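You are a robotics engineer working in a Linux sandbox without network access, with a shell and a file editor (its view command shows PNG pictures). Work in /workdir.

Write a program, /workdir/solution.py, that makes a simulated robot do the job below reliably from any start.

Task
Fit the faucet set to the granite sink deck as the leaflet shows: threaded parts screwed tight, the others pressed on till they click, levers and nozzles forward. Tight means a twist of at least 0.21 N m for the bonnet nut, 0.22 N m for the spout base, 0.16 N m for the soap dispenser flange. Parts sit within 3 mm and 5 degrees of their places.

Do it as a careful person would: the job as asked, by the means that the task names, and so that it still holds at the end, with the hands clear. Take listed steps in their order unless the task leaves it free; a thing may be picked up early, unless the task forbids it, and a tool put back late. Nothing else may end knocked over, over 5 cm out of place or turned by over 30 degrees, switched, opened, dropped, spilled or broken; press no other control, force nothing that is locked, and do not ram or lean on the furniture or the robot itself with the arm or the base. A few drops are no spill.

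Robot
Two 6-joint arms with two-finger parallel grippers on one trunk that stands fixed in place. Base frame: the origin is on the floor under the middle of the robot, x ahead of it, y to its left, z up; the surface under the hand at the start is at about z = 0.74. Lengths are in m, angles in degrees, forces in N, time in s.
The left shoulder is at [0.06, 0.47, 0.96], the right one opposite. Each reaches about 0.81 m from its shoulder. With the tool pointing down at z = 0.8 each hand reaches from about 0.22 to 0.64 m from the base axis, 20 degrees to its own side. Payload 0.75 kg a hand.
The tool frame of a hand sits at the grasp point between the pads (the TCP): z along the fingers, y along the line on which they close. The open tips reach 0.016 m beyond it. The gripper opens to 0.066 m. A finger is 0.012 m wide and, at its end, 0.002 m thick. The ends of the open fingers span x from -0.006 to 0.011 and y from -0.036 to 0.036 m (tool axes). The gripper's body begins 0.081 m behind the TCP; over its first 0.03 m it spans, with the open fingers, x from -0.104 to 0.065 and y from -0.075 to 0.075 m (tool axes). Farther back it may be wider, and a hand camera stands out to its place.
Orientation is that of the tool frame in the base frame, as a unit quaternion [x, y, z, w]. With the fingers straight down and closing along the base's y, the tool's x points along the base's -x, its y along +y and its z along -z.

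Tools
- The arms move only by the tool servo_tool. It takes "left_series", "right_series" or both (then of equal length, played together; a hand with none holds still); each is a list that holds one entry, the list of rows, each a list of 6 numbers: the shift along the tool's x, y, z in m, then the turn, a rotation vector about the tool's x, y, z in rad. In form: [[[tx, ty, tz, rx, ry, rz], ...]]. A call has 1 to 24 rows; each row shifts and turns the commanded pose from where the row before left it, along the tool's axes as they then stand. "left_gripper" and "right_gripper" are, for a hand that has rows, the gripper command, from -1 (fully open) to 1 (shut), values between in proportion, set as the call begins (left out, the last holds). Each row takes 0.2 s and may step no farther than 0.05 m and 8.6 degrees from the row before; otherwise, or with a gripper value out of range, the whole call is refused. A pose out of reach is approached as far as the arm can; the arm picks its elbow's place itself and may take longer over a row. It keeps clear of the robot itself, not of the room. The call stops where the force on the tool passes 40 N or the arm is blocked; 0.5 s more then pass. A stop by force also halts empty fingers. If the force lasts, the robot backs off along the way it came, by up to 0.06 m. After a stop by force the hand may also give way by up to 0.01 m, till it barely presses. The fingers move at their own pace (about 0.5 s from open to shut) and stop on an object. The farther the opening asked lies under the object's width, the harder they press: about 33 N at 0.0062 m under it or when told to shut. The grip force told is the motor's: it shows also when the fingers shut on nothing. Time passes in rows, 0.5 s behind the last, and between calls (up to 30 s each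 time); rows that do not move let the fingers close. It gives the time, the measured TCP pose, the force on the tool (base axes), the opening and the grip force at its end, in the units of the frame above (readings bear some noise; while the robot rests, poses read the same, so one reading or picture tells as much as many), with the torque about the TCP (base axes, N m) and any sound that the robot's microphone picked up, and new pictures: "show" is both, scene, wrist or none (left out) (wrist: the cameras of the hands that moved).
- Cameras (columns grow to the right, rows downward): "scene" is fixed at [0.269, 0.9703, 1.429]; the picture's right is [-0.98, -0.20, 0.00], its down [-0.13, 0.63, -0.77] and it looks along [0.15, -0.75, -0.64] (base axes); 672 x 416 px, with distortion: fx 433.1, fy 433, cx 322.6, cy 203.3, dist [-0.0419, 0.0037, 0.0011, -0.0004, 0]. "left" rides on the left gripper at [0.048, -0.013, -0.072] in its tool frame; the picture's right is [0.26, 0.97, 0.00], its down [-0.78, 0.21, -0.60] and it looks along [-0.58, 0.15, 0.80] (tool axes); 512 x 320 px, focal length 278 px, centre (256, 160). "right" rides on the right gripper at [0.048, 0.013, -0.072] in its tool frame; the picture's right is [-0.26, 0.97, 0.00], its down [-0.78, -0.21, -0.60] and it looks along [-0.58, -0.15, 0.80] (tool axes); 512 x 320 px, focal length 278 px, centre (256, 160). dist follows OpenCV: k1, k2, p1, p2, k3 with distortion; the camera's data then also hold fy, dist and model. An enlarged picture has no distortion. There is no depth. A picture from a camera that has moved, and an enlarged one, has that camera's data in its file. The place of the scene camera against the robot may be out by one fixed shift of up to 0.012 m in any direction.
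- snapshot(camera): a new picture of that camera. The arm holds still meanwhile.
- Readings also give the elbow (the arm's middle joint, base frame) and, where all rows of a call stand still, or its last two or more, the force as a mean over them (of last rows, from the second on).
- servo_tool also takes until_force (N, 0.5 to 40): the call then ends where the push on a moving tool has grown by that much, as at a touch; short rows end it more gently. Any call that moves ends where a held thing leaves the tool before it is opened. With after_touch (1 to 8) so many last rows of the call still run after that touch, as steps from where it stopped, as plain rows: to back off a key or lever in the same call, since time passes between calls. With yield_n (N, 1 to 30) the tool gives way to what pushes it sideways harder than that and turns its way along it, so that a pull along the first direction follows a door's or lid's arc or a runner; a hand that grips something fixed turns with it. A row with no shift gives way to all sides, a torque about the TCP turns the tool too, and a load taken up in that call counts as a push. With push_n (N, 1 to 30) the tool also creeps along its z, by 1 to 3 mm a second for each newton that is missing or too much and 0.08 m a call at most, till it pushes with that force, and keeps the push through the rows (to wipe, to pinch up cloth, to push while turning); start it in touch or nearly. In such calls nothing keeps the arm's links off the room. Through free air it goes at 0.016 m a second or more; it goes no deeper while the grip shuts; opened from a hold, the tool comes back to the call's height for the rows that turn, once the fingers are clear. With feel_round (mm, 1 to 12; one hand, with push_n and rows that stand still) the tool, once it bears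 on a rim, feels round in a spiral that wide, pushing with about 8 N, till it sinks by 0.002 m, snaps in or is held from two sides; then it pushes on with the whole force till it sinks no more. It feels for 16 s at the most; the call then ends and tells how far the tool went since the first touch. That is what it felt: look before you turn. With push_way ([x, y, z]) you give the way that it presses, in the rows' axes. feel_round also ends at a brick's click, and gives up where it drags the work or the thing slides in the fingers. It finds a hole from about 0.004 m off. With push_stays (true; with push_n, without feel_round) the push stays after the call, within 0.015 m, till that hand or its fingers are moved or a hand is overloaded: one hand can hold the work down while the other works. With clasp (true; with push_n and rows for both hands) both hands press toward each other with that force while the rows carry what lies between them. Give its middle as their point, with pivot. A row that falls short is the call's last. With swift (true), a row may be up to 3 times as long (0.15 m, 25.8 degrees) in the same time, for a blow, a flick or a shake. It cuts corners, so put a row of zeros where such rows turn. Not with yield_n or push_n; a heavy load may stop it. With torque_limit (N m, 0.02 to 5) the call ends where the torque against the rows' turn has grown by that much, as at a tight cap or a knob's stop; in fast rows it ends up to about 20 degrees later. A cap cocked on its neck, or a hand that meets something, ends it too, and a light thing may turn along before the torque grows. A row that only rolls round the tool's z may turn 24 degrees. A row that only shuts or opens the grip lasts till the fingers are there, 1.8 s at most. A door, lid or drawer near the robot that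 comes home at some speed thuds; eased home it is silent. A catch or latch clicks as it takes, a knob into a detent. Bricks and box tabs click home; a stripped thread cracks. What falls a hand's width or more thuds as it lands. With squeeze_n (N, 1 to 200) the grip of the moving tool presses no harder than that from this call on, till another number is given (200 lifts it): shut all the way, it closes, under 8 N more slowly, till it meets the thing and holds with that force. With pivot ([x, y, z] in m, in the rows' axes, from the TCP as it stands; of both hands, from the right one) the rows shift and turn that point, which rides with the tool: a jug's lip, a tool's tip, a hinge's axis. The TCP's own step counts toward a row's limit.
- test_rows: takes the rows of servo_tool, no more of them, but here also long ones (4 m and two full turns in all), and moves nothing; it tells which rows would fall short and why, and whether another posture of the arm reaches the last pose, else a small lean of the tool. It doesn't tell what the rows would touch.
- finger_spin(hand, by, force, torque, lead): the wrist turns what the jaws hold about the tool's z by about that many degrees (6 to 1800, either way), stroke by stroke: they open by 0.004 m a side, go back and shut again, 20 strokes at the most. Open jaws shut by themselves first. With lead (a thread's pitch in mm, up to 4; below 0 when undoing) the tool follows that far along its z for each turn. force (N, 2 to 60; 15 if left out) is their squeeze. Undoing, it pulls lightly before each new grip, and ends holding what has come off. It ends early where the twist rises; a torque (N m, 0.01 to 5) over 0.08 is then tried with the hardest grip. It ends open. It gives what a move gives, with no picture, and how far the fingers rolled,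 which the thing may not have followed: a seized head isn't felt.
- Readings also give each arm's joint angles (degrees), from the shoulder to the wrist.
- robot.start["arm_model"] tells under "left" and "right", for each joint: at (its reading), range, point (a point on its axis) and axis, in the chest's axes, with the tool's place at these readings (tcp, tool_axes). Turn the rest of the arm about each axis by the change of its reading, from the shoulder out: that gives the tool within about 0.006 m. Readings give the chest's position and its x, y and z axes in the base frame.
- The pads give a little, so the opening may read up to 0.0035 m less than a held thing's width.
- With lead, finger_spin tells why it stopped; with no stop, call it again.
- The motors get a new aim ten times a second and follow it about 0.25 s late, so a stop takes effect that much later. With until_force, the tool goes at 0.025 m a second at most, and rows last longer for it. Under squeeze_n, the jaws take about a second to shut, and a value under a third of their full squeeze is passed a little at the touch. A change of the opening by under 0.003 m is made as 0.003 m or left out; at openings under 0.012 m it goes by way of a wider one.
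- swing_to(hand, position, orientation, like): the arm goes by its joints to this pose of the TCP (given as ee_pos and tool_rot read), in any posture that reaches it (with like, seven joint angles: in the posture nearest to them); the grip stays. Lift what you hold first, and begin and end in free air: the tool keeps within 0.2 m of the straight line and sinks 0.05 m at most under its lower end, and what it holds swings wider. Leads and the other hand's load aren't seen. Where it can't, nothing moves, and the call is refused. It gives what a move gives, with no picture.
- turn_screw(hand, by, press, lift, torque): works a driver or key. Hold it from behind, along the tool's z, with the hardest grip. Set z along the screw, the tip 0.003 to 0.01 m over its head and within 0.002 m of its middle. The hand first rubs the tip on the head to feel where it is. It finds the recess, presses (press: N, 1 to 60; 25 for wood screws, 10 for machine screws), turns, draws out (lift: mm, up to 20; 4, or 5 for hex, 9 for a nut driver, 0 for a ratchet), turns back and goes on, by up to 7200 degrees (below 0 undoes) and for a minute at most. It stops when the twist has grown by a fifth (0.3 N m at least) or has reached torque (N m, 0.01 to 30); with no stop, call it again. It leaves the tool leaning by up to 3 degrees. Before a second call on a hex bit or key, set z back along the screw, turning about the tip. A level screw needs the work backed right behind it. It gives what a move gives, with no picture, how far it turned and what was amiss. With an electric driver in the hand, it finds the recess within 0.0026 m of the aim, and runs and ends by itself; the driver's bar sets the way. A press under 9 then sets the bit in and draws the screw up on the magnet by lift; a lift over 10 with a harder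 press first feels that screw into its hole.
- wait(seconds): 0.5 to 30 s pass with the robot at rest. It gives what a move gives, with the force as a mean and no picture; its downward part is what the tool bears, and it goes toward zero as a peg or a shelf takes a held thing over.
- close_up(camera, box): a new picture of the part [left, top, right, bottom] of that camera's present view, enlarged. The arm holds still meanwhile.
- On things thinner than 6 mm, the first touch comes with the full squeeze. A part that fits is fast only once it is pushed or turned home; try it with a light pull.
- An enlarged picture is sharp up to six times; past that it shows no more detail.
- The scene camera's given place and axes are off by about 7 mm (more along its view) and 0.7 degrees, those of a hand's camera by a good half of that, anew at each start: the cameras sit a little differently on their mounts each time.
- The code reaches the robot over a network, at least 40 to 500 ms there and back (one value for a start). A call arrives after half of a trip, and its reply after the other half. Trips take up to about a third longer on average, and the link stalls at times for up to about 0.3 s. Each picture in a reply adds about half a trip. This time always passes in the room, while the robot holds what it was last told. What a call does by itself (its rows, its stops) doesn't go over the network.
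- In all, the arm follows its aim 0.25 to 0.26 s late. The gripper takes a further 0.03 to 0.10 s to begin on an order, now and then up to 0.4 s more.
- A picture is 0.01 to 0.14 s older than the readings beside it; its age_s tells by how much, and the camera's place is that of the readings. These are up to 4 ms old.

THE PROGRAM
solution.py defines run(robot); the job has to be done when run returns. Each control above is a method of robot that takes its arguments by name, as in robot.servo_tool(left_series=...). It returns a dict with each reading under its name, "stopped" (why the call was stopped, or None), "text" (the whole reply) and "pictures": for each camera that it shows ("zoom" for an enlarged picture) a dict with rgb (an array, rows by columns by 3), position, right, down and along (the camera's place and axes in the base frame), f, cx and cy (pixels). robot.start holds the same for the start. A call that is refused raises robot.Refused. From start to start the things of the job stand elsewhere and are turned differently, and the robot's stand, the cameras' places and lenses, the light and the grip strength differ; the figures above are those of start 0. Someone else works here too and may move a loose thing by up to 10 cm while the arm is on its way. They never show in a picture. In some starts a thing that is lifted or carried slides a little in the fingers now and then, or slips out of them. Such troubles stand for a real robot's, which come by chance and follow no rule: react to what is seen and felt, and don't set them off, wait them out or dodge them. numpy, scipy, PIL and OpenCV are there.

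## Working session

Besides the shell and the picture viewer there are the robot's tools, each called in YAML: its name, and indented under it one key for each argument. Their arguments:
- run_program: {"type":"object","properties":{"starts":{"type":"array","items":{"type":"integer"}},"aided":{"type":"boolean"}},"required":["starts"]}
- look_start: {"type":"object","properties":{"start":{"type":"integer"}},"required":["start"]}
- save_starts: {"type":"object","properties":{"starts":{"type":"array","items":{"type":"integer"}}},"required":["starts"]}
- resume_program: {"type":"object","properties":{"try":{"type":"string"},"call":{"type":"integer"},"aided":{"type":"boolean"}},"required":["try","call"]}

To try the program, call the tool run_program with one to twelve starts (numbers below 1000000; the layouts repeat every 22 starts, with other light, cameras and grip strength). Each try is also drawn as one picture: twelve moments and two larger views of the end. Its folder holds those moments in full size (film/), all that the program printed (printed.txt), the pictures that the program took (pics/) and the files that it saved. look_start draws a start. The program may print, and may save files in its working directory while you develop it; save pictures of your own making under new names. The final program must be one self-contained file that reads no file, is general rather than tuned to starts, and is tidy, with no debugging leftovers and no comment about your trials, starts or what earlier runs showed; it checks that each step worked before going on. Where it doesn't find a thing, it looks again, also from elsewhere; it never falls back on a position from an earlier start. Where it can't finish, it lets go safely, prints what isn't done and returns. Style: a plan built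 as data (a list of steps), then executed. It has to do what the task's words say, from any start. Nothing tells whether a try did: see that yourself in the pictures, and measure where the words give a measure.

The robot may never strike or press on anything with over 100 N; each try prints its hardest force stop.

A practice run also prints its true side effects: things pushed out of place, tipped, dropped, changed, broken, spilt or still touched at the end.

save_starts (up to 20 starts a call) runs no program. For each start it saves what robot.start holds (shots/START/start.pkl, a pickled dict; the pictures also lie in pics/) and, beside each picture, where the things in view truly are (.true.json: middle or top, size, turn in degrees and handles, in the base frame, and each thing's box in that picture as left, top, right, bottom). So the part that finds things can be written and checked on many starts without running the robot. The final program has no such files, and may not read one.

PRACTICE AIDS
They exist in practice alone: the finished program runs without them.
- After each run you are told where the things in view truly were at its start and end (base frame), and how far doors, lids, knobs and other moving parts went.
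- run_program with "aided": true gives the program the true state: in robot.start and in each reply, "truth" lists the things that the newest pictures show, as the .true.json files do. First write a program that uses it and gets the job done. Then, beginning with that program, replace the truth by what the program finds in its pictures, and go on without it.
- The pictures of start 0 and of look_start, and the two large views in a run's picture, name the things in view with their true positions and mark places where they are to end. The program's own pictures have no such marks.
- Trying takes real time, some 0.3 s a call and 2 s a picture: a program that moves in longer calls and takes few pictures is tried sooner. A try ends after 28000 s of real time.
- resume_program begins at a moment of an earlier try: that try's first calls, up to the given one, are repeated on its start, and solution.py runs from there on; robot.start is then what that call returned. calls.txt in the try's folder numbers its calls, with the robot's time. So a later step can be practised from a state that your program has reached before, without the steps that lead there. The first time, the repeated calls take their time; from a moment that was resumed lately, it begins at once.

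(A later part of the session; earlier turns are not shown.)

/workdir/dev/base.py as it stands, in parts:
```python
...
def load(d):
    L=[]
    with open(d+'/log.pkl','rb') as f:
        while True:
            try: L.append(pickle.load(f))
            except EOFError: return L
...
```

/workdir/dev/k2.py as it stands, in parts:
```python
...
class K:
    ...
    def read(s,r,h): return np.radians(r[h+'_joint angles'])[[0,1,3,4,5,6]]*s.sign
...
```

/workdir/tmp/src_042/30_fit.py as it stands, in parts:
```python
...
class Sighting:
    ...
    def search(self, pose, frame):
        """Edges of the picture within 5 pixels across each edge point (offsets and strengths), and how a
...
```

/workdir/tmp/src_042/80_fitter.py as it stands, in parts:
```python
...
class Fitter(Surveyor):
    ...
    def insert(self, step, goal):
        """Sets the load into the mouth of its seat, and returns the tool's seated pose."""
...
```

```bash
cd /workdir; awk '/^STEP 17 /{p=1} p' runs/042_start20/steps.txt | cut -c1-150 | head -48; echo; awk '/^STEP 18 /{p=1} p' runs/042_start53/steps.txt | cut -c1-150 | head -70
```

```text
STEP 17 pump head #1131 t2414
  grab #1132 r cost 1 grip pump head 3/9.0 tilt 15 at [372 -120 750]
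  enter #1147 calls 5 [1.1 -0.5]
  NOT FAST #1156
  TROUBLE #1160 Lost('the pump head is not on its station') < fit finish check check inspect
FIND #1194 26 missing [] 33 s
  MOVED pump head [461 -167 751] by 102 lean 178
STEP 17 pump head #1194 t2557
  grab #1196 r cost 36 grip pump head 3/9.0 tilt 12 at [461 -168 752] > [337 21]
  grab #1210 r cost 35 grip pump head 3/9.0 tilt 16 at [346 38 753] > [326 40]
  grab #1224 r cost 35 grip pump head 3/9.0 tilt 16 at [348 41 753] > [326 40]
  grab #1238 r cost 35 grip pump head 3/9.0 tilt 16 at [348 40 753] > [326 40]
  grab #1252 r cost 35 grip pump head 3/9.0 tilt 16 at [350 41 753] > [326 40]
  grab #1266 r cost 35 grip pump head 3/9.0 tilt 16 at [348 41 753] > [326 40]
  grab #1280 r cost 35 grip pump head 3/9.0 tilt 16 at [349 42 753] > [326 40]
  grab #1294 r cost 35 grip pump head 3/9.0 tilt 16 at [349 42 753] > [326 40]
  TROUBLE #1307 Failed("the pump head can't be brought to its station") < fit mount
FIND #1340 26 missing [] 27 s
STEP 17 pump head #1340 t3054
  grab #1344 r cost 35 grip pump head 3/9.0 tilt 16 at [348 42 753] > [314 40]
  grab #1358 r cost 35 grip pump head 3/9.0 tilt 16 at [334 42 753] > [314 40]
  grab #1372 r cost 35 grip pump head 3/9.0 tilt 16 at [336 41 753] > [314 40]
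  grab #1386 r cost 35 grip pump head 3/9.0 tilt 16 at [336 41 753] > [314 40]
  grab #1400 r cost 35 grip pump head 3/9.0 tilt 16 at [336 42 753] > [314 40]
  grab #1414 r cost 35 grip pump head 3/9.0 tilt 16 at [337 41 753] > [314 40]
  grab #1428 r cost 35 grip pump head 3/9.0 tilt 16 at [336 44 753] > [314 40]
  grab #1442 r cost 35 grip pump head 3/9.0 tilt 16 at [335 43 753] > [314 40]
  TROUBLE #1455 Failed("the pump head can't be brought to its station") < fit mount
FIND #1490 26 missing [] 24 s
STEP 17 pump head #1490 t3539
  grab #1494 r cost 35 grip pump head 3/9.0 tilt 16 at [336 40 753] > [320 40]
  grab #1508 r cost 35 grip pump head 3/9.0 tilt 16 at [342 40 753] > [320 40]
  grab #1522 r cost 35 grip pump head 3/9.0 tilt 16 at [343 41 753] > [320 40]
  grab #1536 r cost 35 grip pump head 3/9.0 tilt 16 at [342 40 753] > [320 40]
  grab #1550 r cost 35 grip pump head 3/9.0 tilt 16 at [344 42 753] > [320 40]
  grab #1564 r cost 35 grip pump head 3/9.0 tilt 15 at [343 42 753] > [320 40]
  grab #1578 r cost 35 grip pump head 3/9.0 tilt 16 at [343 42 753] > [320 40]
  grab #1592 r cost 35 grip pump head 3/9.0 tilt 16 at [343 40 753] > [320 40]
  TROUBLE #1605 Failed("the pump head can't be brought to its station") < fit mount
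FIND #1638 26 missing [] 28 s
STEP 17 pump head #1638 t4003
  grab #1642 r cost 35 grip pump head 3/9.0 tilt 16 at [343 41 753] > [326 40]
  grab #1656 r cost 35 grip pump head 3/9.0 tilt 16 at [349 41 753] > [326 40]
  grab #1670 r cost 35 grip pump head 3/9.0 tilt 16 at [350 40 753] > [326 40]
  grab #1684 r cost 35 grip pump head 3/9.0 tilt 16 at [349 42 753] > [326 40]
  grab #1698 r cost 35 grip pump head 3/9.0 tilt 16 at [348 41 753] > [326 40]
  grab #1712 r cost 35 grip pump head 3/9.0 tilt 15 at [348 41 754] > [326 40]
  grab #1726 r cost 35 grip pump head 3/9.0 tilt 16 at [349 41 753] > [326 40]

STEP 18 sprayer #1018 t2124
  TROUBLE #1020 Lost('the sprayer is not where it was') < fit mount aim_at sight
FIND #1052 26 missing [] 60 s
STEP 18 sprayer #1052 t2247
  grab #1054 l cost 13 grip sprayer 34/9.0 tilt 11 at [437 281 755] > [433 65]
  grab #1070 r cost 10 grip sprayer 34/9.0 tilt 31 at [373 59 758]
  enter #1086 calls 7 [-0.5 -0.5]
  check #1096 h -0.4 turn -81.9 lean 0
  grab #1097 r cost 17 grip sprayer 34/9.0 tilt 50 at [604 -48 863]
  check #1107 h -2.1 turn -53.8 lean 1
  grab #1108 r cost 13 grip sprayer 34/9.0 tilt 59 at [603 -50 862]
  check #1118 h -0.5 turn -40.2 lean 1
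  grab #1119 r cost 11 grip sprayer 34/9.0 tilt 60 at [600 -51 863]
  check #1129 h -0.3 turn -25.4 lean 1
  grab #1130 r cost 8 grip sprayer 34/9.0 tilt 60 at [599 -52 863]
  check #1140 h -1.0 turn -14.4 lean 1
  grab #1141 r cost 6 grip sprayer 34/9.0 tilt 59 at [600 -53 862]
  TROUBLE #1147 Failed('the sprayer lies badly in the fingers') < fit finish straighten face face measure_hold measure_hold doubt_load
FIND #1185 26 missing [] 190 s
STEP 18 sprayer #1185 t2589
  check #1189 h -1.0 turn -15.7 lean 1
  grab #1193 r cost 7 grip sprayer 34/9.0 tilt 59 at [598 -53 862]
  check #1203 h -1.1 turn -7.0 lean 1
  grab #1204 r cost 5 grip sprayer 34/9.0 tilt 59 at [598 -54 862]
  face #1211 1.4
  check #1215 h 1.2 turn 3.0 lean 1
  grab #1217 r cost 3 grip sprayer 88/9.0 tilt 45 at [599 -55 864]
  again #1229 True clicks 0
  check #1231 h 0.1 turn -0.9 lean 0
STEP 19 spout #1231 t2714
  grab #1234 l cost 10 grip spout 72/12 tilt 51 at [635 437 847]
  TOW #1245 [-33.1 3.9 -0.6]
FIND #1277 26 missing [] 45 s
  MOVED stand [570 441 760] by 33 lean 0
  grab #1279 l cost 7 grip spout 92/12 tilt 56 at [600 439 847]
  sighted #1294 [-3.8 4.2 2.3] hold [68.2 3.3 81.8]
  enter #1317 calls 22 [-2.5 1.0]
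  NOT FAST #1327
  TROUBLE #1332 Lost('the spout is not on its station') < fit finish check check inspect
FIND #1364 23 missing [] 51 s
  MOVED spout [543 221 757] by 194 lean 97
STEP 19 spout #1364 t3083
  TROUBLE #1367 Lost('the spout is not where it was') < fit mount aim_at sight
FIND #1398 26 missing [] 51 s
STEP 19 spout #1398 t3216
  TROUBLE #1401 Lost('the spout is not where it was') < fit mount aim_at sight
FIND #1433 26 missing [] 51 s
STEP 19 spout #1433 t3361
  TROUBLE #1437 Lost('the spout is not where it was') < fit mount aim_at sight
FIND #1469 26 missing [] 53 s
STEP 19 spout #1469 t3494
  TROUBLE #1472 Lost('the spout is not where it was') < fit mount aim_at sight
FIND #1504 26 missing [] 53 s
STEP 19 spout #1504 t3634
  TROUBLE #1508 Lost('the spout is not where it was') < fit mount aim_at sight
LEFT ['spout'] #1513 t 3697 cpu 959 real 5175 MB 374
```

```bash
cd /workdir; ls runs/042_start39 | tr '\n' ' '; awk '$1=="84"{p=1} $1=="124"{exit} p' runs/042_start39/out.txt | sed -E 's/ T\[[^]]*\]//; s/\| *$//' | cut -c1-150 | head -70
```

```text
cal.pkl calls.txt errors.pkl film film.png log.pkl out.txt pics printed.txt sheet00.jpg sheet01.jpg sheet02.jpg sheet03.jpg snap_0_235.pkl snap_0_289.pkl snap_0_343.pkl snap_0_397.pkl snap_0_444.pkl snap_0_62.pkl solution.py steps.txt things.pkl 84 t248 r n4  at [503.2 105.4 866.4] err [0.4 -0.3 0.4] [0.0 -0.0 -0.0] F[7 11 -4] gap 46.8 
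85 t250 r n4  at [502.4 105.8 858.0] err [-0.4 0.1 -1.0] [-0.2 0.1 0.3] F[-0 -1 3] gap 46.8 
86 t250 l n1  at [341.7 360.1 1059.1] err [1.7 0.1 -0.9] [-0.3 0.5 -0.4] F[-1 -0 2] gap 66.1 
   fit deck+ 2 score 0.30 moved [1.0 -1.1 -0.6] turned [-0.1 0.0 0.1] -> [1.0 -2.5 -0.4]
88 t252 r n1  at [502.0 105.9 857.4] err [-0.8 0.2 -1.6] [-0.2 0.1 0.3] F[-1 -1 3] gap 46.8 
   fit deck+ 2 score 0.36 moved [1.5 0.7 -0.1] turned [0.0 -0.0 0.0] -> [1.8 0.9 -0.3]
   fit gasket 1.5 score 0.22 moved [0.2 0.0 0.9] turned [-1.7 1.4 2.5] -> [6.8 0.1 10.9]
  sighted #89 [0.1 0.5 -1.2] hold [6.8 0.1 10.9]
90 t253 r n3  at [502.0 106.1 858.6] err [0.3 0.5 1.0] [0.1 -0.3 0.2] F[1 1 2] gap 46.8 
91 t254 r n3  at [502.0 105.6 856.5] err [0.2 0.1 0.4] [0.1 -0.1 0.2] F[1 -0 2] gap 46.8 
92 t256 r n3  at [502.0 105.5 855.5] err [0.2 -0.1 0.9] [0.0 -0.2 0.1] F[1 0 2] gap 46.8 
93 t257 r n3  at [501.8 105.4 854.7] err [0.1 -0.2 1.6] [0.1 -0.1 0.1] F[1 1 2] gap 46.8 
94 t258 r n3  at [501.4 104.9 850.4] err [-0.3 -0.6 -1.1] [-0.2 -0.0 0.1] F[-2 -3 3] gap 46.8 
95 t259 r n3  at [501.1 104.3 846.5] err [-0.7 -1.2 -3.5] [-0.5 0.2 0.0] F[-4 -8 3] gap 46.8 
96 t260 r n3  at [501.3 105.0 844.7] err [-0.4 -0.6 -3.8] [-0.5 0.2 0.1] F[-6 -11 3] gap 46.8 
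97 t261 r n3  at [501.2 105.4 843.0] err [-0.5 -0.2 -4.0] [-0.5 0.3 0.1] F[-6 -11 4] gap 46.8 
98 t263 r n3  at [501.3 105.6 842.0] err [-0.4 0.0 -3.5] [-0.5 0.3 0.0] F[-7 -11 3] gap 46.8 
99 t263 r n1  at [501.3 105.8 842.1] err [-0.4 0.3 -3.4] [-0.5 0.3 0.0] F[-6 -11 4] gap 46.8 
   fit gasket 1.2 score 0.45 moved [-3.2 -0.1 -2.0] turned [0.5 -0.5 -0.8] -> [3.5 -0.0 8.9]
   fit gasket 3.5 score 0.30 moved [0.5 0.1 0.4] turned [-0.3 9.0 1.4] -> [7.4 0.2 11.1]
   ring lean 1.2 at [-0.6 0.4 24.3] hold [3.5 0.0 8.9] gap 0.0468 0.1
  lower #100 lean [-0.8 0.9] at [-0.6 0.4 24.3] aim [0.0 -0.0] gap 0.0468
102 t266 r n7  at [501.4 105.9 868.9] err [-0.3 0.3 -2.7] [-0.4 0.2 -0.0] F[2 3 -5] gap 46.8 
103 t267 r n4  at [500.9 106.7 859.9] err [-1.4 1.7 -2.9] [-0.2 0.5 0.1] F[-5 -7 3] gap 46.8 
104 t268 r n4  at [502.7 105.9 856.3] err [0.4 0.9 0.5] [-0.3 0.2 0.2] F[-2 -3 3] gap 46.8 
105 t269 l n1  at [341.6 359.9 1058.2] err [1.6 -0.1 -1.8] [-0.3 0.7 -0.4] F[-1 0 0] gap 66.1 
   fit deck+ 2 score 0.32 moved [1.1 -1.1 -0.9] turned [-0.1 0.0 0.1] -> [1.2 -2.5 -0.7]
107 t270 r n1  at [502.6 105.6 855.7] err [0.4 0.6 -0.1] [-0.3 0.2 0.1] F[-1 -2 3] gap 46.8 
   fit deck+ 2 score 0.34 moved [1.3 1.0 0.0] turned [0.0 -0.0 0.0] -> [1.6 1.2 -0.2]
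   fit gasket 1.5 score 0.20 moved [4.4 0.6 0.7] turned [-0.9 -0.7 1.6] -> [7.9 0.6 9.6]
  sighted #108 [-1.6 -1.1 -4.7] hold [7.9 0.6 9.6]
109 t272 r n3  at [505.8 105.4 854.9] err [2.1 -0.8 0.6] [-0.2 0.2 -0.1] F[-7 -12 3] gap 46.8 
110 t273 r n3  at [504.9 106.3 853.8] err [1.2 0.1 1.1] [-0.2 0.2 -0.0] F[-7 -12 3] gap 46.8 
111 t274 r n3  at [504.9 106.5 854.4] err [1.2 0.4 3.1] [-0.1 0.1 -0.1] F[-3 -6 3] gap 46.8 
112 t276 r n3  at [503.9 107.5 853.6] err [0.2 1.4 3.8] [0.4 -0.1 -0.0] F[2 2 2] gap 46.8 
113 t277 r n3  at [502.8 106.7 849.8] err [-0.9 0.5 1.5] [0.2 0.0 0.1] F[2 3 1] gap 46.8 
114 t278 r n3  at [502.7 106.8 849.6] err [-1.0 0.6 2.8] [0.2 0.1 0.2] F[-1 -2 2] gap 46.8 
115 t279 r n3  at [502.7 107.2 848.8] err [-1.0 1.0 3.5] [0.2 -0.0 0.3] F[-3 -3 2] gap 46.8 
116 t280 r n3  at [502.9 107.2 848.2] err [-0.8 1.0 4.4] [0.2 -0.0 0.3] F[-3 -5 3] gap 46.8 
117 t281 r n3  at [503.0 107.7 848.6] err [-0.7 1.5 6.3] [0.4 -0.1 0.4] F[-0 0 2] gap 46.8 
118 t283 r n3  at [504.0 106.9 847.6] err [0.4 0.7 6.8] [0.6 -0.1 0.4] F[2 3 2] gap 46.8 
119 t284 r n3  at [504.1 106.6 846.6] err [0.4 0.4 7.3] [0.6 -0.1 0.4] F[1 3 2] gap 46.8 
120 t285 r n3  at [504.3 106.6 846.2] err [0.6 0.4 8.4] [0.6 -0.3 0.4] F[1 3 2] gap 46.8 
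121 t286 r n1  at [504.3 106.3 846.0] err [0.6 0.2 8.3] [0.6 -0.2 0.4] F[1 2 2] gap 46.8 
   fit gasket 1.2 score 0.36 moved [-0.6 -0.0 -0.5] turned [0.2 0.9 -0.4] -> [7.4 0.5 9.1]
   fit gasket 3.5 score 0.40 moved [-0.2 -0.0 -1.2] turned [0.2 0.8 -0.6] -> [7.7 0.5 8.5]
   ring lean 0.3 at [0.7 -0.0 24.9] hold [7.4 0.6 9.1] gap 0.0468 0.0
  lower #122 lean [0.2 0.2] at [0.7 -0.0 24.9] aim [0.2 -0.3] gap 0.0468
```

View /workdir/runs/042_start39/sheet00.jpg

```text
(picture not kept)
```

```bash
cd /workdir; cat > tmp/g1.py <<'E'
import sys;sys.path.insert(0,'dev')
from base import load
import re,glob
for d in sorted(glob.glob('runs/042_start*')):
    st=open(d+'/steps.txt').read();end=re.search(r'STEP 1 .*#(\d+)',st);end=int(end[1]) if end else 460
    L=[]
    import pickle
    with open(d+'/log.pkl','rb') as f:
        while len(L)<end+1:
            x=pickle.load(f)
            if x[0]!='note': L.append((x[0],x[1],{k:v for k,v in x[2].items() if k!='pictures'}))
    for m in re.finditer(r'grab #(\d+) (\w) .*gasket (\S+)/9.0 tilt (\d+)',st):
        n=int(m[1]);h='left' if m[2]=='l' else 'right';o=[]
        for i in range(n+3,min(n+20,len(L))):
            r=L[i][2]
            if h+'_finger_gap' in r and r[h+'_finger_gap']<.06 and h+'_series' in L[i][1]: o.append(f"{r[h+'_finger_gap']*1e3:.1f}/{r[h+'_grip_force']:.1f}"+('!' if r['stopped'] else ''))
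        print(d[-2:],n,m[2],m[3],m[4],' '.join(o[:9]))
E
python3 tmp/g1.py; awk '$1=="66"{p=1} $1=="77"{exit} p' runs/042_start39/out.txt | sed -E 's/ T\[[^]]*\]//; s/\| *$//' | cut -c1-250 | head -70;  awk '$1=="247"{p=1} $1=="252"{exit} p' runs/042_start39/out.txt | sed -E 's/ T\[[^]]*\]//; s/\| *$//' | cut -c1-200 | head -70
```

```text
20 66 r -4.5 55 54.0/0.1 48.9/3.1 46.1/6.5! 45.9/6.7 45.9/6.9 45.9/6.5 45.9/7.2 45.9/6.4
20 217 l -4.5 26 54.0/0.0 51.4/8.9 50.8/31.5 50.8/32.3 50.8/31.4 50.8/31.4 50.8/32.1 50.8/32.2
21 65 r -4.5 35 54.0/0.3 50.0/0.1! 45.6/4.5! 45.4/4.2 45.4/3.9 45.4/4.5 45.4/4.4 45.4/4.1
25 64 l 0 50 54.2/0.4 49.1/1.4 46.2/3.8! 46.1/3.9 46.1/3.2 46.1/3.6 46.1/3.4 46.1/3.9
30 66 r -4.5 50 54.1/0.1 50.2/1.1 45.8/4.8! 45.8/5.0 45.8/4.9 45.8/4.9 45.8/4.9 45.8/4.9
32 63 r -2 15 53.9/0.1 50.2/0.6 46.2/3.3! 46.2/3.6 46.2/3.5 46.2/3.4 46.2/3.4 46.4/4.2
32 82 l 0 20 53.9/0.0 50.4/0.8 43.1/19.5! 44.9/5.4 44.9/5.3 44.9/6.3 44.9/5.4 44.9/5.7
32 158 l -4.5 20 53.9/0.0 51.5/4.8 50.6/20.7 50.6/20.6 50.6/20.6 50.6/21.2 50.6/21.7 50.6/20.6
33 63 l -4.5 55 54.1/1.0 49.1/3.0 47.7/3.0! 47.6/3.2! 46.1/0.1 46.1/0.0 46.1/0.0 46.1/0.0 46.1/0.0
33 136 r -2 15 54.0/0.1 50.4/0.0 46.7/5.0 46.7/4.9! 46.5/4.8 46.5/4.9 46.5/4.5 46.5/5.2 46.1/2.9
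33 157 l 0 20 54.0/0.1 50.1/0.9 47.8/0.8! 47.8/0.1! 47.7/0.1 38.7/0.1 38.7/0.1 38.7/0.1 38.7/0.1
33 206 l 0 20 53.7/0.0 50.1/1.2 48.4/1.9! 46.4/3.9! 46.4/3.6 46.4/3.9 46.4/3.4 46.4/3.7 46.4/2.9
37 66 r -4.5 55 54.0/0.1 50.1/0.3 47.7/2.6! 47.1/0.0! 47.1/0.2 47.1/0.1 47.1/0.0 38.1/0.1
37 122 r -4.5 55 54.0/0.0 50.1/0.4 46.5/4.4! 46.2/3.9 46.2/4.4 46.2/4.4 46.2/4.1 46.2/3.9
39 66 r -4.5 50 54.0/0.1 48.8/2.5 47.9/4.3! 46.8/0.1! 46.8/0.0 46.8/0.1 46.8/0.0 46.8/0.1 46.8/0.1
39 237 r -2 45 54.7/3.1 50.0/1.4 49.1/17.1 49.1/16.9 49.1/17.5 49.1/16.4 49.1/17.2 49.1/16.8 49.1/17.0
39 292 r -2 45 53.8/0.1 50.6/2.2 49.5/19.7 49.5/19.3 49.5/19.7 49.5/19.3 49.5/19.6 49.5/19.6 49.5/19.2
39 346 r -4.5 45 54.2/1.2 51.1/3.4 49.0/16.0 49.1/15.8 49.1/16.1 49.1/16.3 49.1/16.4 49.1/16.1 49.1/16.9
39 400 r -4.5 45 54.0/0.1 51.3/4.4 47.2/5.0 46.6/0.1! 46.6/0.0 38.7/0.1 38.7/0.1 38.7/0.1 38.7/0.1
39 447 r -4.5 45 53.6/0.2 50.0/0.6 49.1/16.3 49.1/16.6 49.1/16.9
40 65 r -4.5 40 54.0/0.2 49.2/2.0 45.6/5.7 45.6/4.8 45.6/5.1 45.6/5.0 45.6/5.0 45.6/4.4 45.6/5.1
40 217 l -4.5 22 54.0/0.0 51.4/9.9 50.9/31.2 50.9/31.0 50.9/31.7 50.9/31.3 50.9/31.4 50.9/31.0
53 66 r -2 10 54.0/0.1 50.3/0.9 47.7/4.4! 47.7/4.0 47.7/4.1 47.7/4.1 47.7/3.5 47.4/2.4
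53 85 l 0 25 54.0/0.1 50.3/1.3 45.9/4.5! 45.9/5.1 45.9/4.2 45.9/4.9 45.9/4.3 45.9/4.8
56 65 r -4.5 25 54.3/0.8 49.8/0.1! 46.7/4.0! 46.7/3.9 46.7/3.8 46.7/4.1 46.7/3.8 46.7/4.4
56 138 r -4.5 25 54.0/0.2 49.8/0.6 44.8/6.6 44.8/5.6 44.8/5.4 44.8/6.0 44.8/5.2 44.8/6.0
63 62 r -4.5 40 54.1/0.9 49.1/2.4! 46.5/4.8! 46.5/4.7 46.5/4.7 46.5/5.0 46.5/5.3 46.5/5.4
66 t223 r n5  at [433.6 -268.2 829.3] err [1.2 -0.7 0.9] [-0.0 -0.1 0.1] F[2 -0 3] gap 66.1 
   fit gasket 3.5 score 0.66 moved [0.2 0.6 1.5] turned [-0.0 -0.2 -0.2] -> [438.1 -266.3 787.7]
  grab #66 r cost 3 grip gasket -4.5/9.0 tilt 50 at [438 -266 789]
67 t224 r n3  at [414.0 -269.6 816.7] err [0.5 -0.7 0.8] [-0.1 -0.1 -0.2] F[2 1 3] gap 66.1 
68 t226 r n4  at [420.0 -269.5 811.0] err [-0.3 -1.4 0.9] [0.0 -0.1 0.0] F[-5 -3 4] gap 66.1 
69 t227 r n4  at [427.8 -267.7 803.4] err [-0.2 -0.4 -0.4] [0.1 -0.0 0.0] F[-4 -3 4] gap 66.1 
70 t228 r n4  at [433.4 -266.9 800.4] err [0.8 0.0 0.4] [0.1 -0.2 0.0] F[-4 -3 4] gap 66.1 
71 t230 r n2  at [433.8 -267.0 800.1] err [1.2 -0.1 0.1] [-0.0 -0.3 0.0] F[-3 -2 4] gap 54.0 
72 t230 r n2  at [433.9 -267.7 799.7] err [1.3 -0.8 -0.2] [-0.1 -0.2 -0.2] F[-4 -3 4] gap 48.8 
73 t232 r n2  at [434.1 -267.5 799.5] err [1.5 -0.6 -0.5] [-0.1 -0.2 -0.2] F[-4 -3 4] gap 47.9 stopped in row 2 (right hand): the held thing left the tool; the commanded pose is now the measured one
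74 t234 r n8  at [437.6 -265.5 823.5] err [3.4 2.0 -24.0] [0.6 -0.9 -0.2] F[-0 0 1] gap 46.8 stopped in row 3 (right hand): the held thing left the tool; the commanded pose is now the measured one
75 t236 r n7  at [437.3 -265.9 852.6] err [3.2 1.6 5.1] [0.4 -1.0 -0.1] F[3 4 -5] gap 46.8 
   fit gasket 1.2 score 0.33 moved [-1.8 0.0 -1.5] turned [-0.2 -1.6 0.2] -> [4.6 0.0 9.1]
   fit gasket 3.5 score 0.74 moved [-3.1 0.0 -2.3] turned [-0.1 5.3 0.2] -> [3.4 0.0 8.2]
   ring lean 4.0 at [-66.0 -373.3 34.6] hold [3.4 0.0 8.2] gap 0.0468 0.0
247 t526 l n12  at [342.0 359.4 1061.8] err [2.0 -0.6 1.8] [-0.4 0.2 -0.4] F[0 0 4] gap 66.1 
248 t532 r n23  at [498.4 53.5 914.4] err [0.6 0.5 2.2] [0.2 -0.0 0.2] F[13 14 1] gap 49.1 
   fit gasket 1.2 score 0.80 moved [-0.5 0.3 0.1] turned [0.3 0.1 -0.2] -> [4.8 0.3 11.4]
   fit gasket 3.5 score 0.81 moved [-0.5 0.2 0.2] turned [0.3 0.1 -0.3] -> [4.8 0.3 11.5]
   ring lean 0.3 at [-9.9 -52.0 92.4] hold [4.8 0.3 11.4] gap 0.0491 17.5
   fit deck+ 2 score 0.40 moved [-0.3 0.5 -0.3] turned [0.1 -0.1 -0.0] -> [0.4 2.5 -1.0]
251 t536 l n12  at [223.3 551.5 1118.8] err [3.3 1.5 -1.2] [-0.8 0.5 -0.1] F[1 0 -5] gap 66.1 
  TROUBLE #251 Failed('out of reach') < fit mount slip_on hover reach travel
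253 t541 r n22  at [431.0 -250.3 823.7] err [0.6 0.1 0.3] [0.1 0.2 0.4] F[1 2 3] gap 49.1 
254 t542 r n4  at [431.0 -250.4 808.9] err [0.6 0.0 0.5] [0.2 0.2 0.1] F[1 1 3] gap 49.1 
255 t544 r n4  at [431.1 -250.6 802.2] err [0.8 -0.2 3.8] [0.1 -0.0 -0.2] F[-2 1 9] gap 49.1 
256 t545 r n4  at [431.8 -250.2 801.9] err [1.5 0.2 9.6] [-0.2 -0.3 0.5] F[-9 -1 24] gap 49.1 
257 t546 r n3  at [430.8 -250.4 802.4] err [0.4 0.0 1.5] [0.0 -0.2 0.3] F[5 5 -0] gap 49.1 
  drop #257 lean 0.2 at [-74.1 -359.1 -19.4] gap 0.0491
258 t548 r n2  at [431.0 -250.0 803.4] err [0.7 0.4 2.5] [0.2 -0.3 0.4] F[4 3 -1] gap 65.9 
259 t549 r n6  at [418.3 -243.2 818.2] err [-2.0 -1.2 -4.0] [-0.1 0.5 -0.1] F[2 1 -4] gap 66.1 
260 t554 r n20  at [639.8 -432.6 1001.1] err [0.1 0.0 -0.6] [-0.0 -0.0 0.0] F[0 0 -3] gap 66.1 
261 t557 r n11  at [588.9 -161.8 999.6] err [0.3 -0.1 -0.6] [-0.0 -0.1 0.1] F[-10 -5 -2] gap 66.1 
262 t560 r n11  at [317.8 -105.2 999.1] err [2.5 0.8 0.3] [0.1 0.0 -0.1] F[6 5 0] gap 66.1 
263 t563 r n11  at [458.3 -333.7 1027.0] err [0.4 0.8 -0.2] [0.2 -0.1 0.1] F[8 0 0] gap 66.1 
264 t565 r n10  at [350.7 -414.4 1015.0] err [-0.4 -0.0 -0.7] [0.3 0.1 0.1] F[-6 3 -1] gap 66.1 
265 t570 r n19  at [351.9 -241.0 1001.0] err [0.2 -1.1 -0.0] [0.1 0.2 -0.1] F[-8 -6 -3] gap 66.1 
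266 t575 r n20  at [661.1 -319.5 999.8] err [1.1 1.2 -0.7] [0.1 0.2 -0.0] F[-16 -1 -4] gap 66.1 
267 t578 r n11  at [575.3 -313.0 998.2] err [197.1 84.2 1.2] [38.7 -13.1 -143.7] F[14 3 2] gap 66.1 
268 t583 r n24  at [379.4 -397.5 996.8] err [1.2 -0.3 -0.2] [0.1 -0.0 -0.0] F[7 3 1] gap 66.1 
269 t586 r n13  at [429.3 -127.7 1028.6] err [0.2 -0.1 -0.3] [-0.1 0.3 -0.2] F[-4 -6 -1] gap 66.1 
270 t588 r n7  at [346.7 -28.3 1019.3] err [0.1 -0.6 0.4] [-0.0 0.1 -0.2] F[-2 -8 -1] gap 66.1 
271 t591 r n8  at [509.2 -57.6 1015.0] err [0.5 -0.2 -0.0] [0.1 0.1 0.1] F[-6 -9 -2] gap 66.1 
272 t593 r n8  at [543.2 -56.8 994.8] err [-0.1 0.7 -0.9] [-0.1 -0.0 0.2] F[-11 -13 -4] gap 66.1 
273 t597 r n16  at [545.7 -395.1 1029.1] err [1.6 1.0 -0.3] [-0.1 -0.0 0.1] F[7 3 0] gap 66.1 
274 t599 r n6  at [503.8 -510.5 1059.6] err [283.8 39.5 -60.4] [-64.4 7.2 121.2] F[2 0 -3] gap 66.1 
275 t604 r n24  at [220.8 -550.3 1119.6] err [0.8 -0.3 -0.4] [-0.2 0.2 0.3] F[1 1 -4] gap 66.1 
276 t607 l n10  at [376.3 430.3 1000.2] err [1.2 1.1 1.9] [-0.7 0.1 -0.3] F[-8 1 -3] gap 66.1 
277 t610 l n11  at [336.7 167.8 1003.8] err [-0.0 1.4 2.7] [-0.5 0.4 -0.4] F[-7 6 -2] gap 66.1 
278 t612 l n8  at [286.1 -4.1 1005.8] err [0.3 1.2 4.0] [-0.4 0.1 -0.2] F[-6 10 -3] gap 66.1 
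279 t616 l n12  at [484.8 229.7 1005.8] err [2.6 0.1 2.0] [-0.2 0.1 -0.0] F[10 -4 2] gap 66.1 
280 t619 l n14  at [613.1 551.5 999.3] err [0.4 -1.0 -2.5] [-0.8 0.2 -0.1] F[-10 -2 -2] gap 66.1 
281 t621 l n5  at [610.8 595.8 998.8] err [2.6 -0.8 -2.0] [-0.6 0.4 -0.2] F[11 3 1] gap 66.1 
282 t623 l n8  at [593.8 430.3 996.6] err [2.3 -2.4 -0.0] [-0.7 0.1 -0.3] F[10 -0 0] gap 66.1 
283 t625 l n5  at [625.7 370.9 999.4] err [0.6 0.4 -1.0] [-0.4 0.1 0.1] F[-10 0 -2] gap 66.1 
284 t629 l n18  at [309.7 608.4 1014.7] err [2.6 0.4 -0.5] [-0.6 0.0 -0.3] F[5 4 1] gap 66.1 
285 t634 l n21  at [252.4 469.5 942.7] err [-47.5 47.4 -83.5] [-49.0 -40.7 126.8] F[-4 0 -3] gap 66.1 
286 t639 l n24  at [300.8 422.7 1026.2] err [1.0 0.6 0.1] [-0.2 0.1 -0.0] F[-3 5 -2] gap 66.1 
287 t643 l n14  at [392.6 115.0 1032.2] err [0.5 0.2 3.4] [0.0 -0.0 -0.2] F[-4 6 -1] gap 66.1 
288 t646 l n10  at [573.1 19.6 1000.9] err [1.1 -0.6 4.8] [-0.6 0.0 -0.4] F[-11 13 -4] gap 66.1 
289 t648 l n7  at [635.5 114.6 1022.1] err [2.0 -0.6 2.3] [-0.5 0.2 -0.1] F[12 -9 1] gap 66.1 
FIND #289 26 missing [] 17 s
SNAP 0_289 289
STEP 0 gasket #289 t648
290 t668 l n7  at [616.5 306.4 1067.6] err [396.5 -243.6 -52.4] [54.8 -17.3 -149.8] F[11 -4 2] gap 66.1 
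291 t673 l n24  at [224.6 551.3 1120.4] err [4.6 1.3 0.4] [-0.3 0.4 -0.3] F[5 2 4] gap 66.1 
292 t678 r n20  at [427.5 -248.0 828.1] err [-1.6 -1.8 0.6] [-0.3 0.3 0.1] F[-5 -5 2] gap 66.1 
   fit gasket 3.5 score 0.39 moved [1.3 -1.5 -1.1] turned [0.1 0.0 -0.0] -> [433.8 -251.6 781.1]
  grab #292 r cost 6 grip gasket -2/9.0 tilt 45 at [434 -252 783]
293 t680 r n3  at [417.6 -236.1 814.8] err [-1.1 -1.7 0.8] [-0.1 0.1 0.2] F[-4 -6 2] gap 66.1 
294 t681 r n4  at [422.9 -238.9 808.9] err [-0.1 0.3 1.2] [0.2 -0.1 0.2] F[-0 0 3] gap 66.1 
295 t682 r n4  at [426.7 -245.1 799.1] err [-0.8 -0.6 -1.5] [0.0 0.1 0.3] F[-0 0 2] gap 66.1 
296 t684 r n4  at [428.0 -247.1 798.4] err [-2.4 0.6 2.0] [-0.2 0.1 0.2] F[-5 0 7] gap 66.1 
297 t685 r n2  at [429.3 -247.0 798.2] err [-1.0 0.7 1.8] [-0.3 -0.2 0.5] F[-3 -1 5] gap 53.8 
298 t686 r n2  at [429.6 -247.1 798.1] err [-0.7 0.7 1.7] [-0.2 -0.1 0.4] F[-3 -1 6] gap 50.6 
299 t687 r n2  at [429.8 -247.1 798.1] err [-0.6 0.7 1.7] [-0.0 -0.1 0.3] F[-3 -1 7] gap 49.5 
300 t689 r n9  at [429.6 -248.9 843.4] err [-0.8 -1.1 -1.0] [-0.3 0.2 0.1] F[0 1 -4] gap 49.5 
   fit gasket 1.2 score 0.29 moved [-2.3 -0.1 -0.5] turned [0.8 -3.7 -0.7] -> [5.4 -0.1 15.9]
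   fit gasket 3.5 score 0.72 moved [-2.8 0.0 -5.3] turned [6.1 -14.1 -6.5] -> [4.6 -0.2 11.3]
   ring lean 16.8 at [-75.2 -360.6 21.7] hold [4.6 -0.2 11.3] gap 0.0495 19.3
302 t693 l n12  at [342.3 360.9 1061.0] err [2.3 0.9 1.0] [-0.3 0.4 -0.2] F[1 0 4] gap 66.1 
303 t698 r n23  at [496.1 54.1 920.9] err [-0.1 1.4 8.5] [0.5 -0.2 0.2] F[10 11 1] gap 49.5 
   fit gasket 1.2 score 0.79 moved [-0.3 0.6 0.3] turned [0.3 0.2 -0.2] -> [4.3 0.4 11.6]
   fit gasket 3.5 score 0.80 moved [-0.4 0.6 0.5] turned [0.3 0.2 -0.4] -> [4.2 0.4 11.7]
   ring lean 0.4 at [-11.8 -50.6 98.6] hold [4.3 0.4 11.6] gap 0.0495 19.7
```

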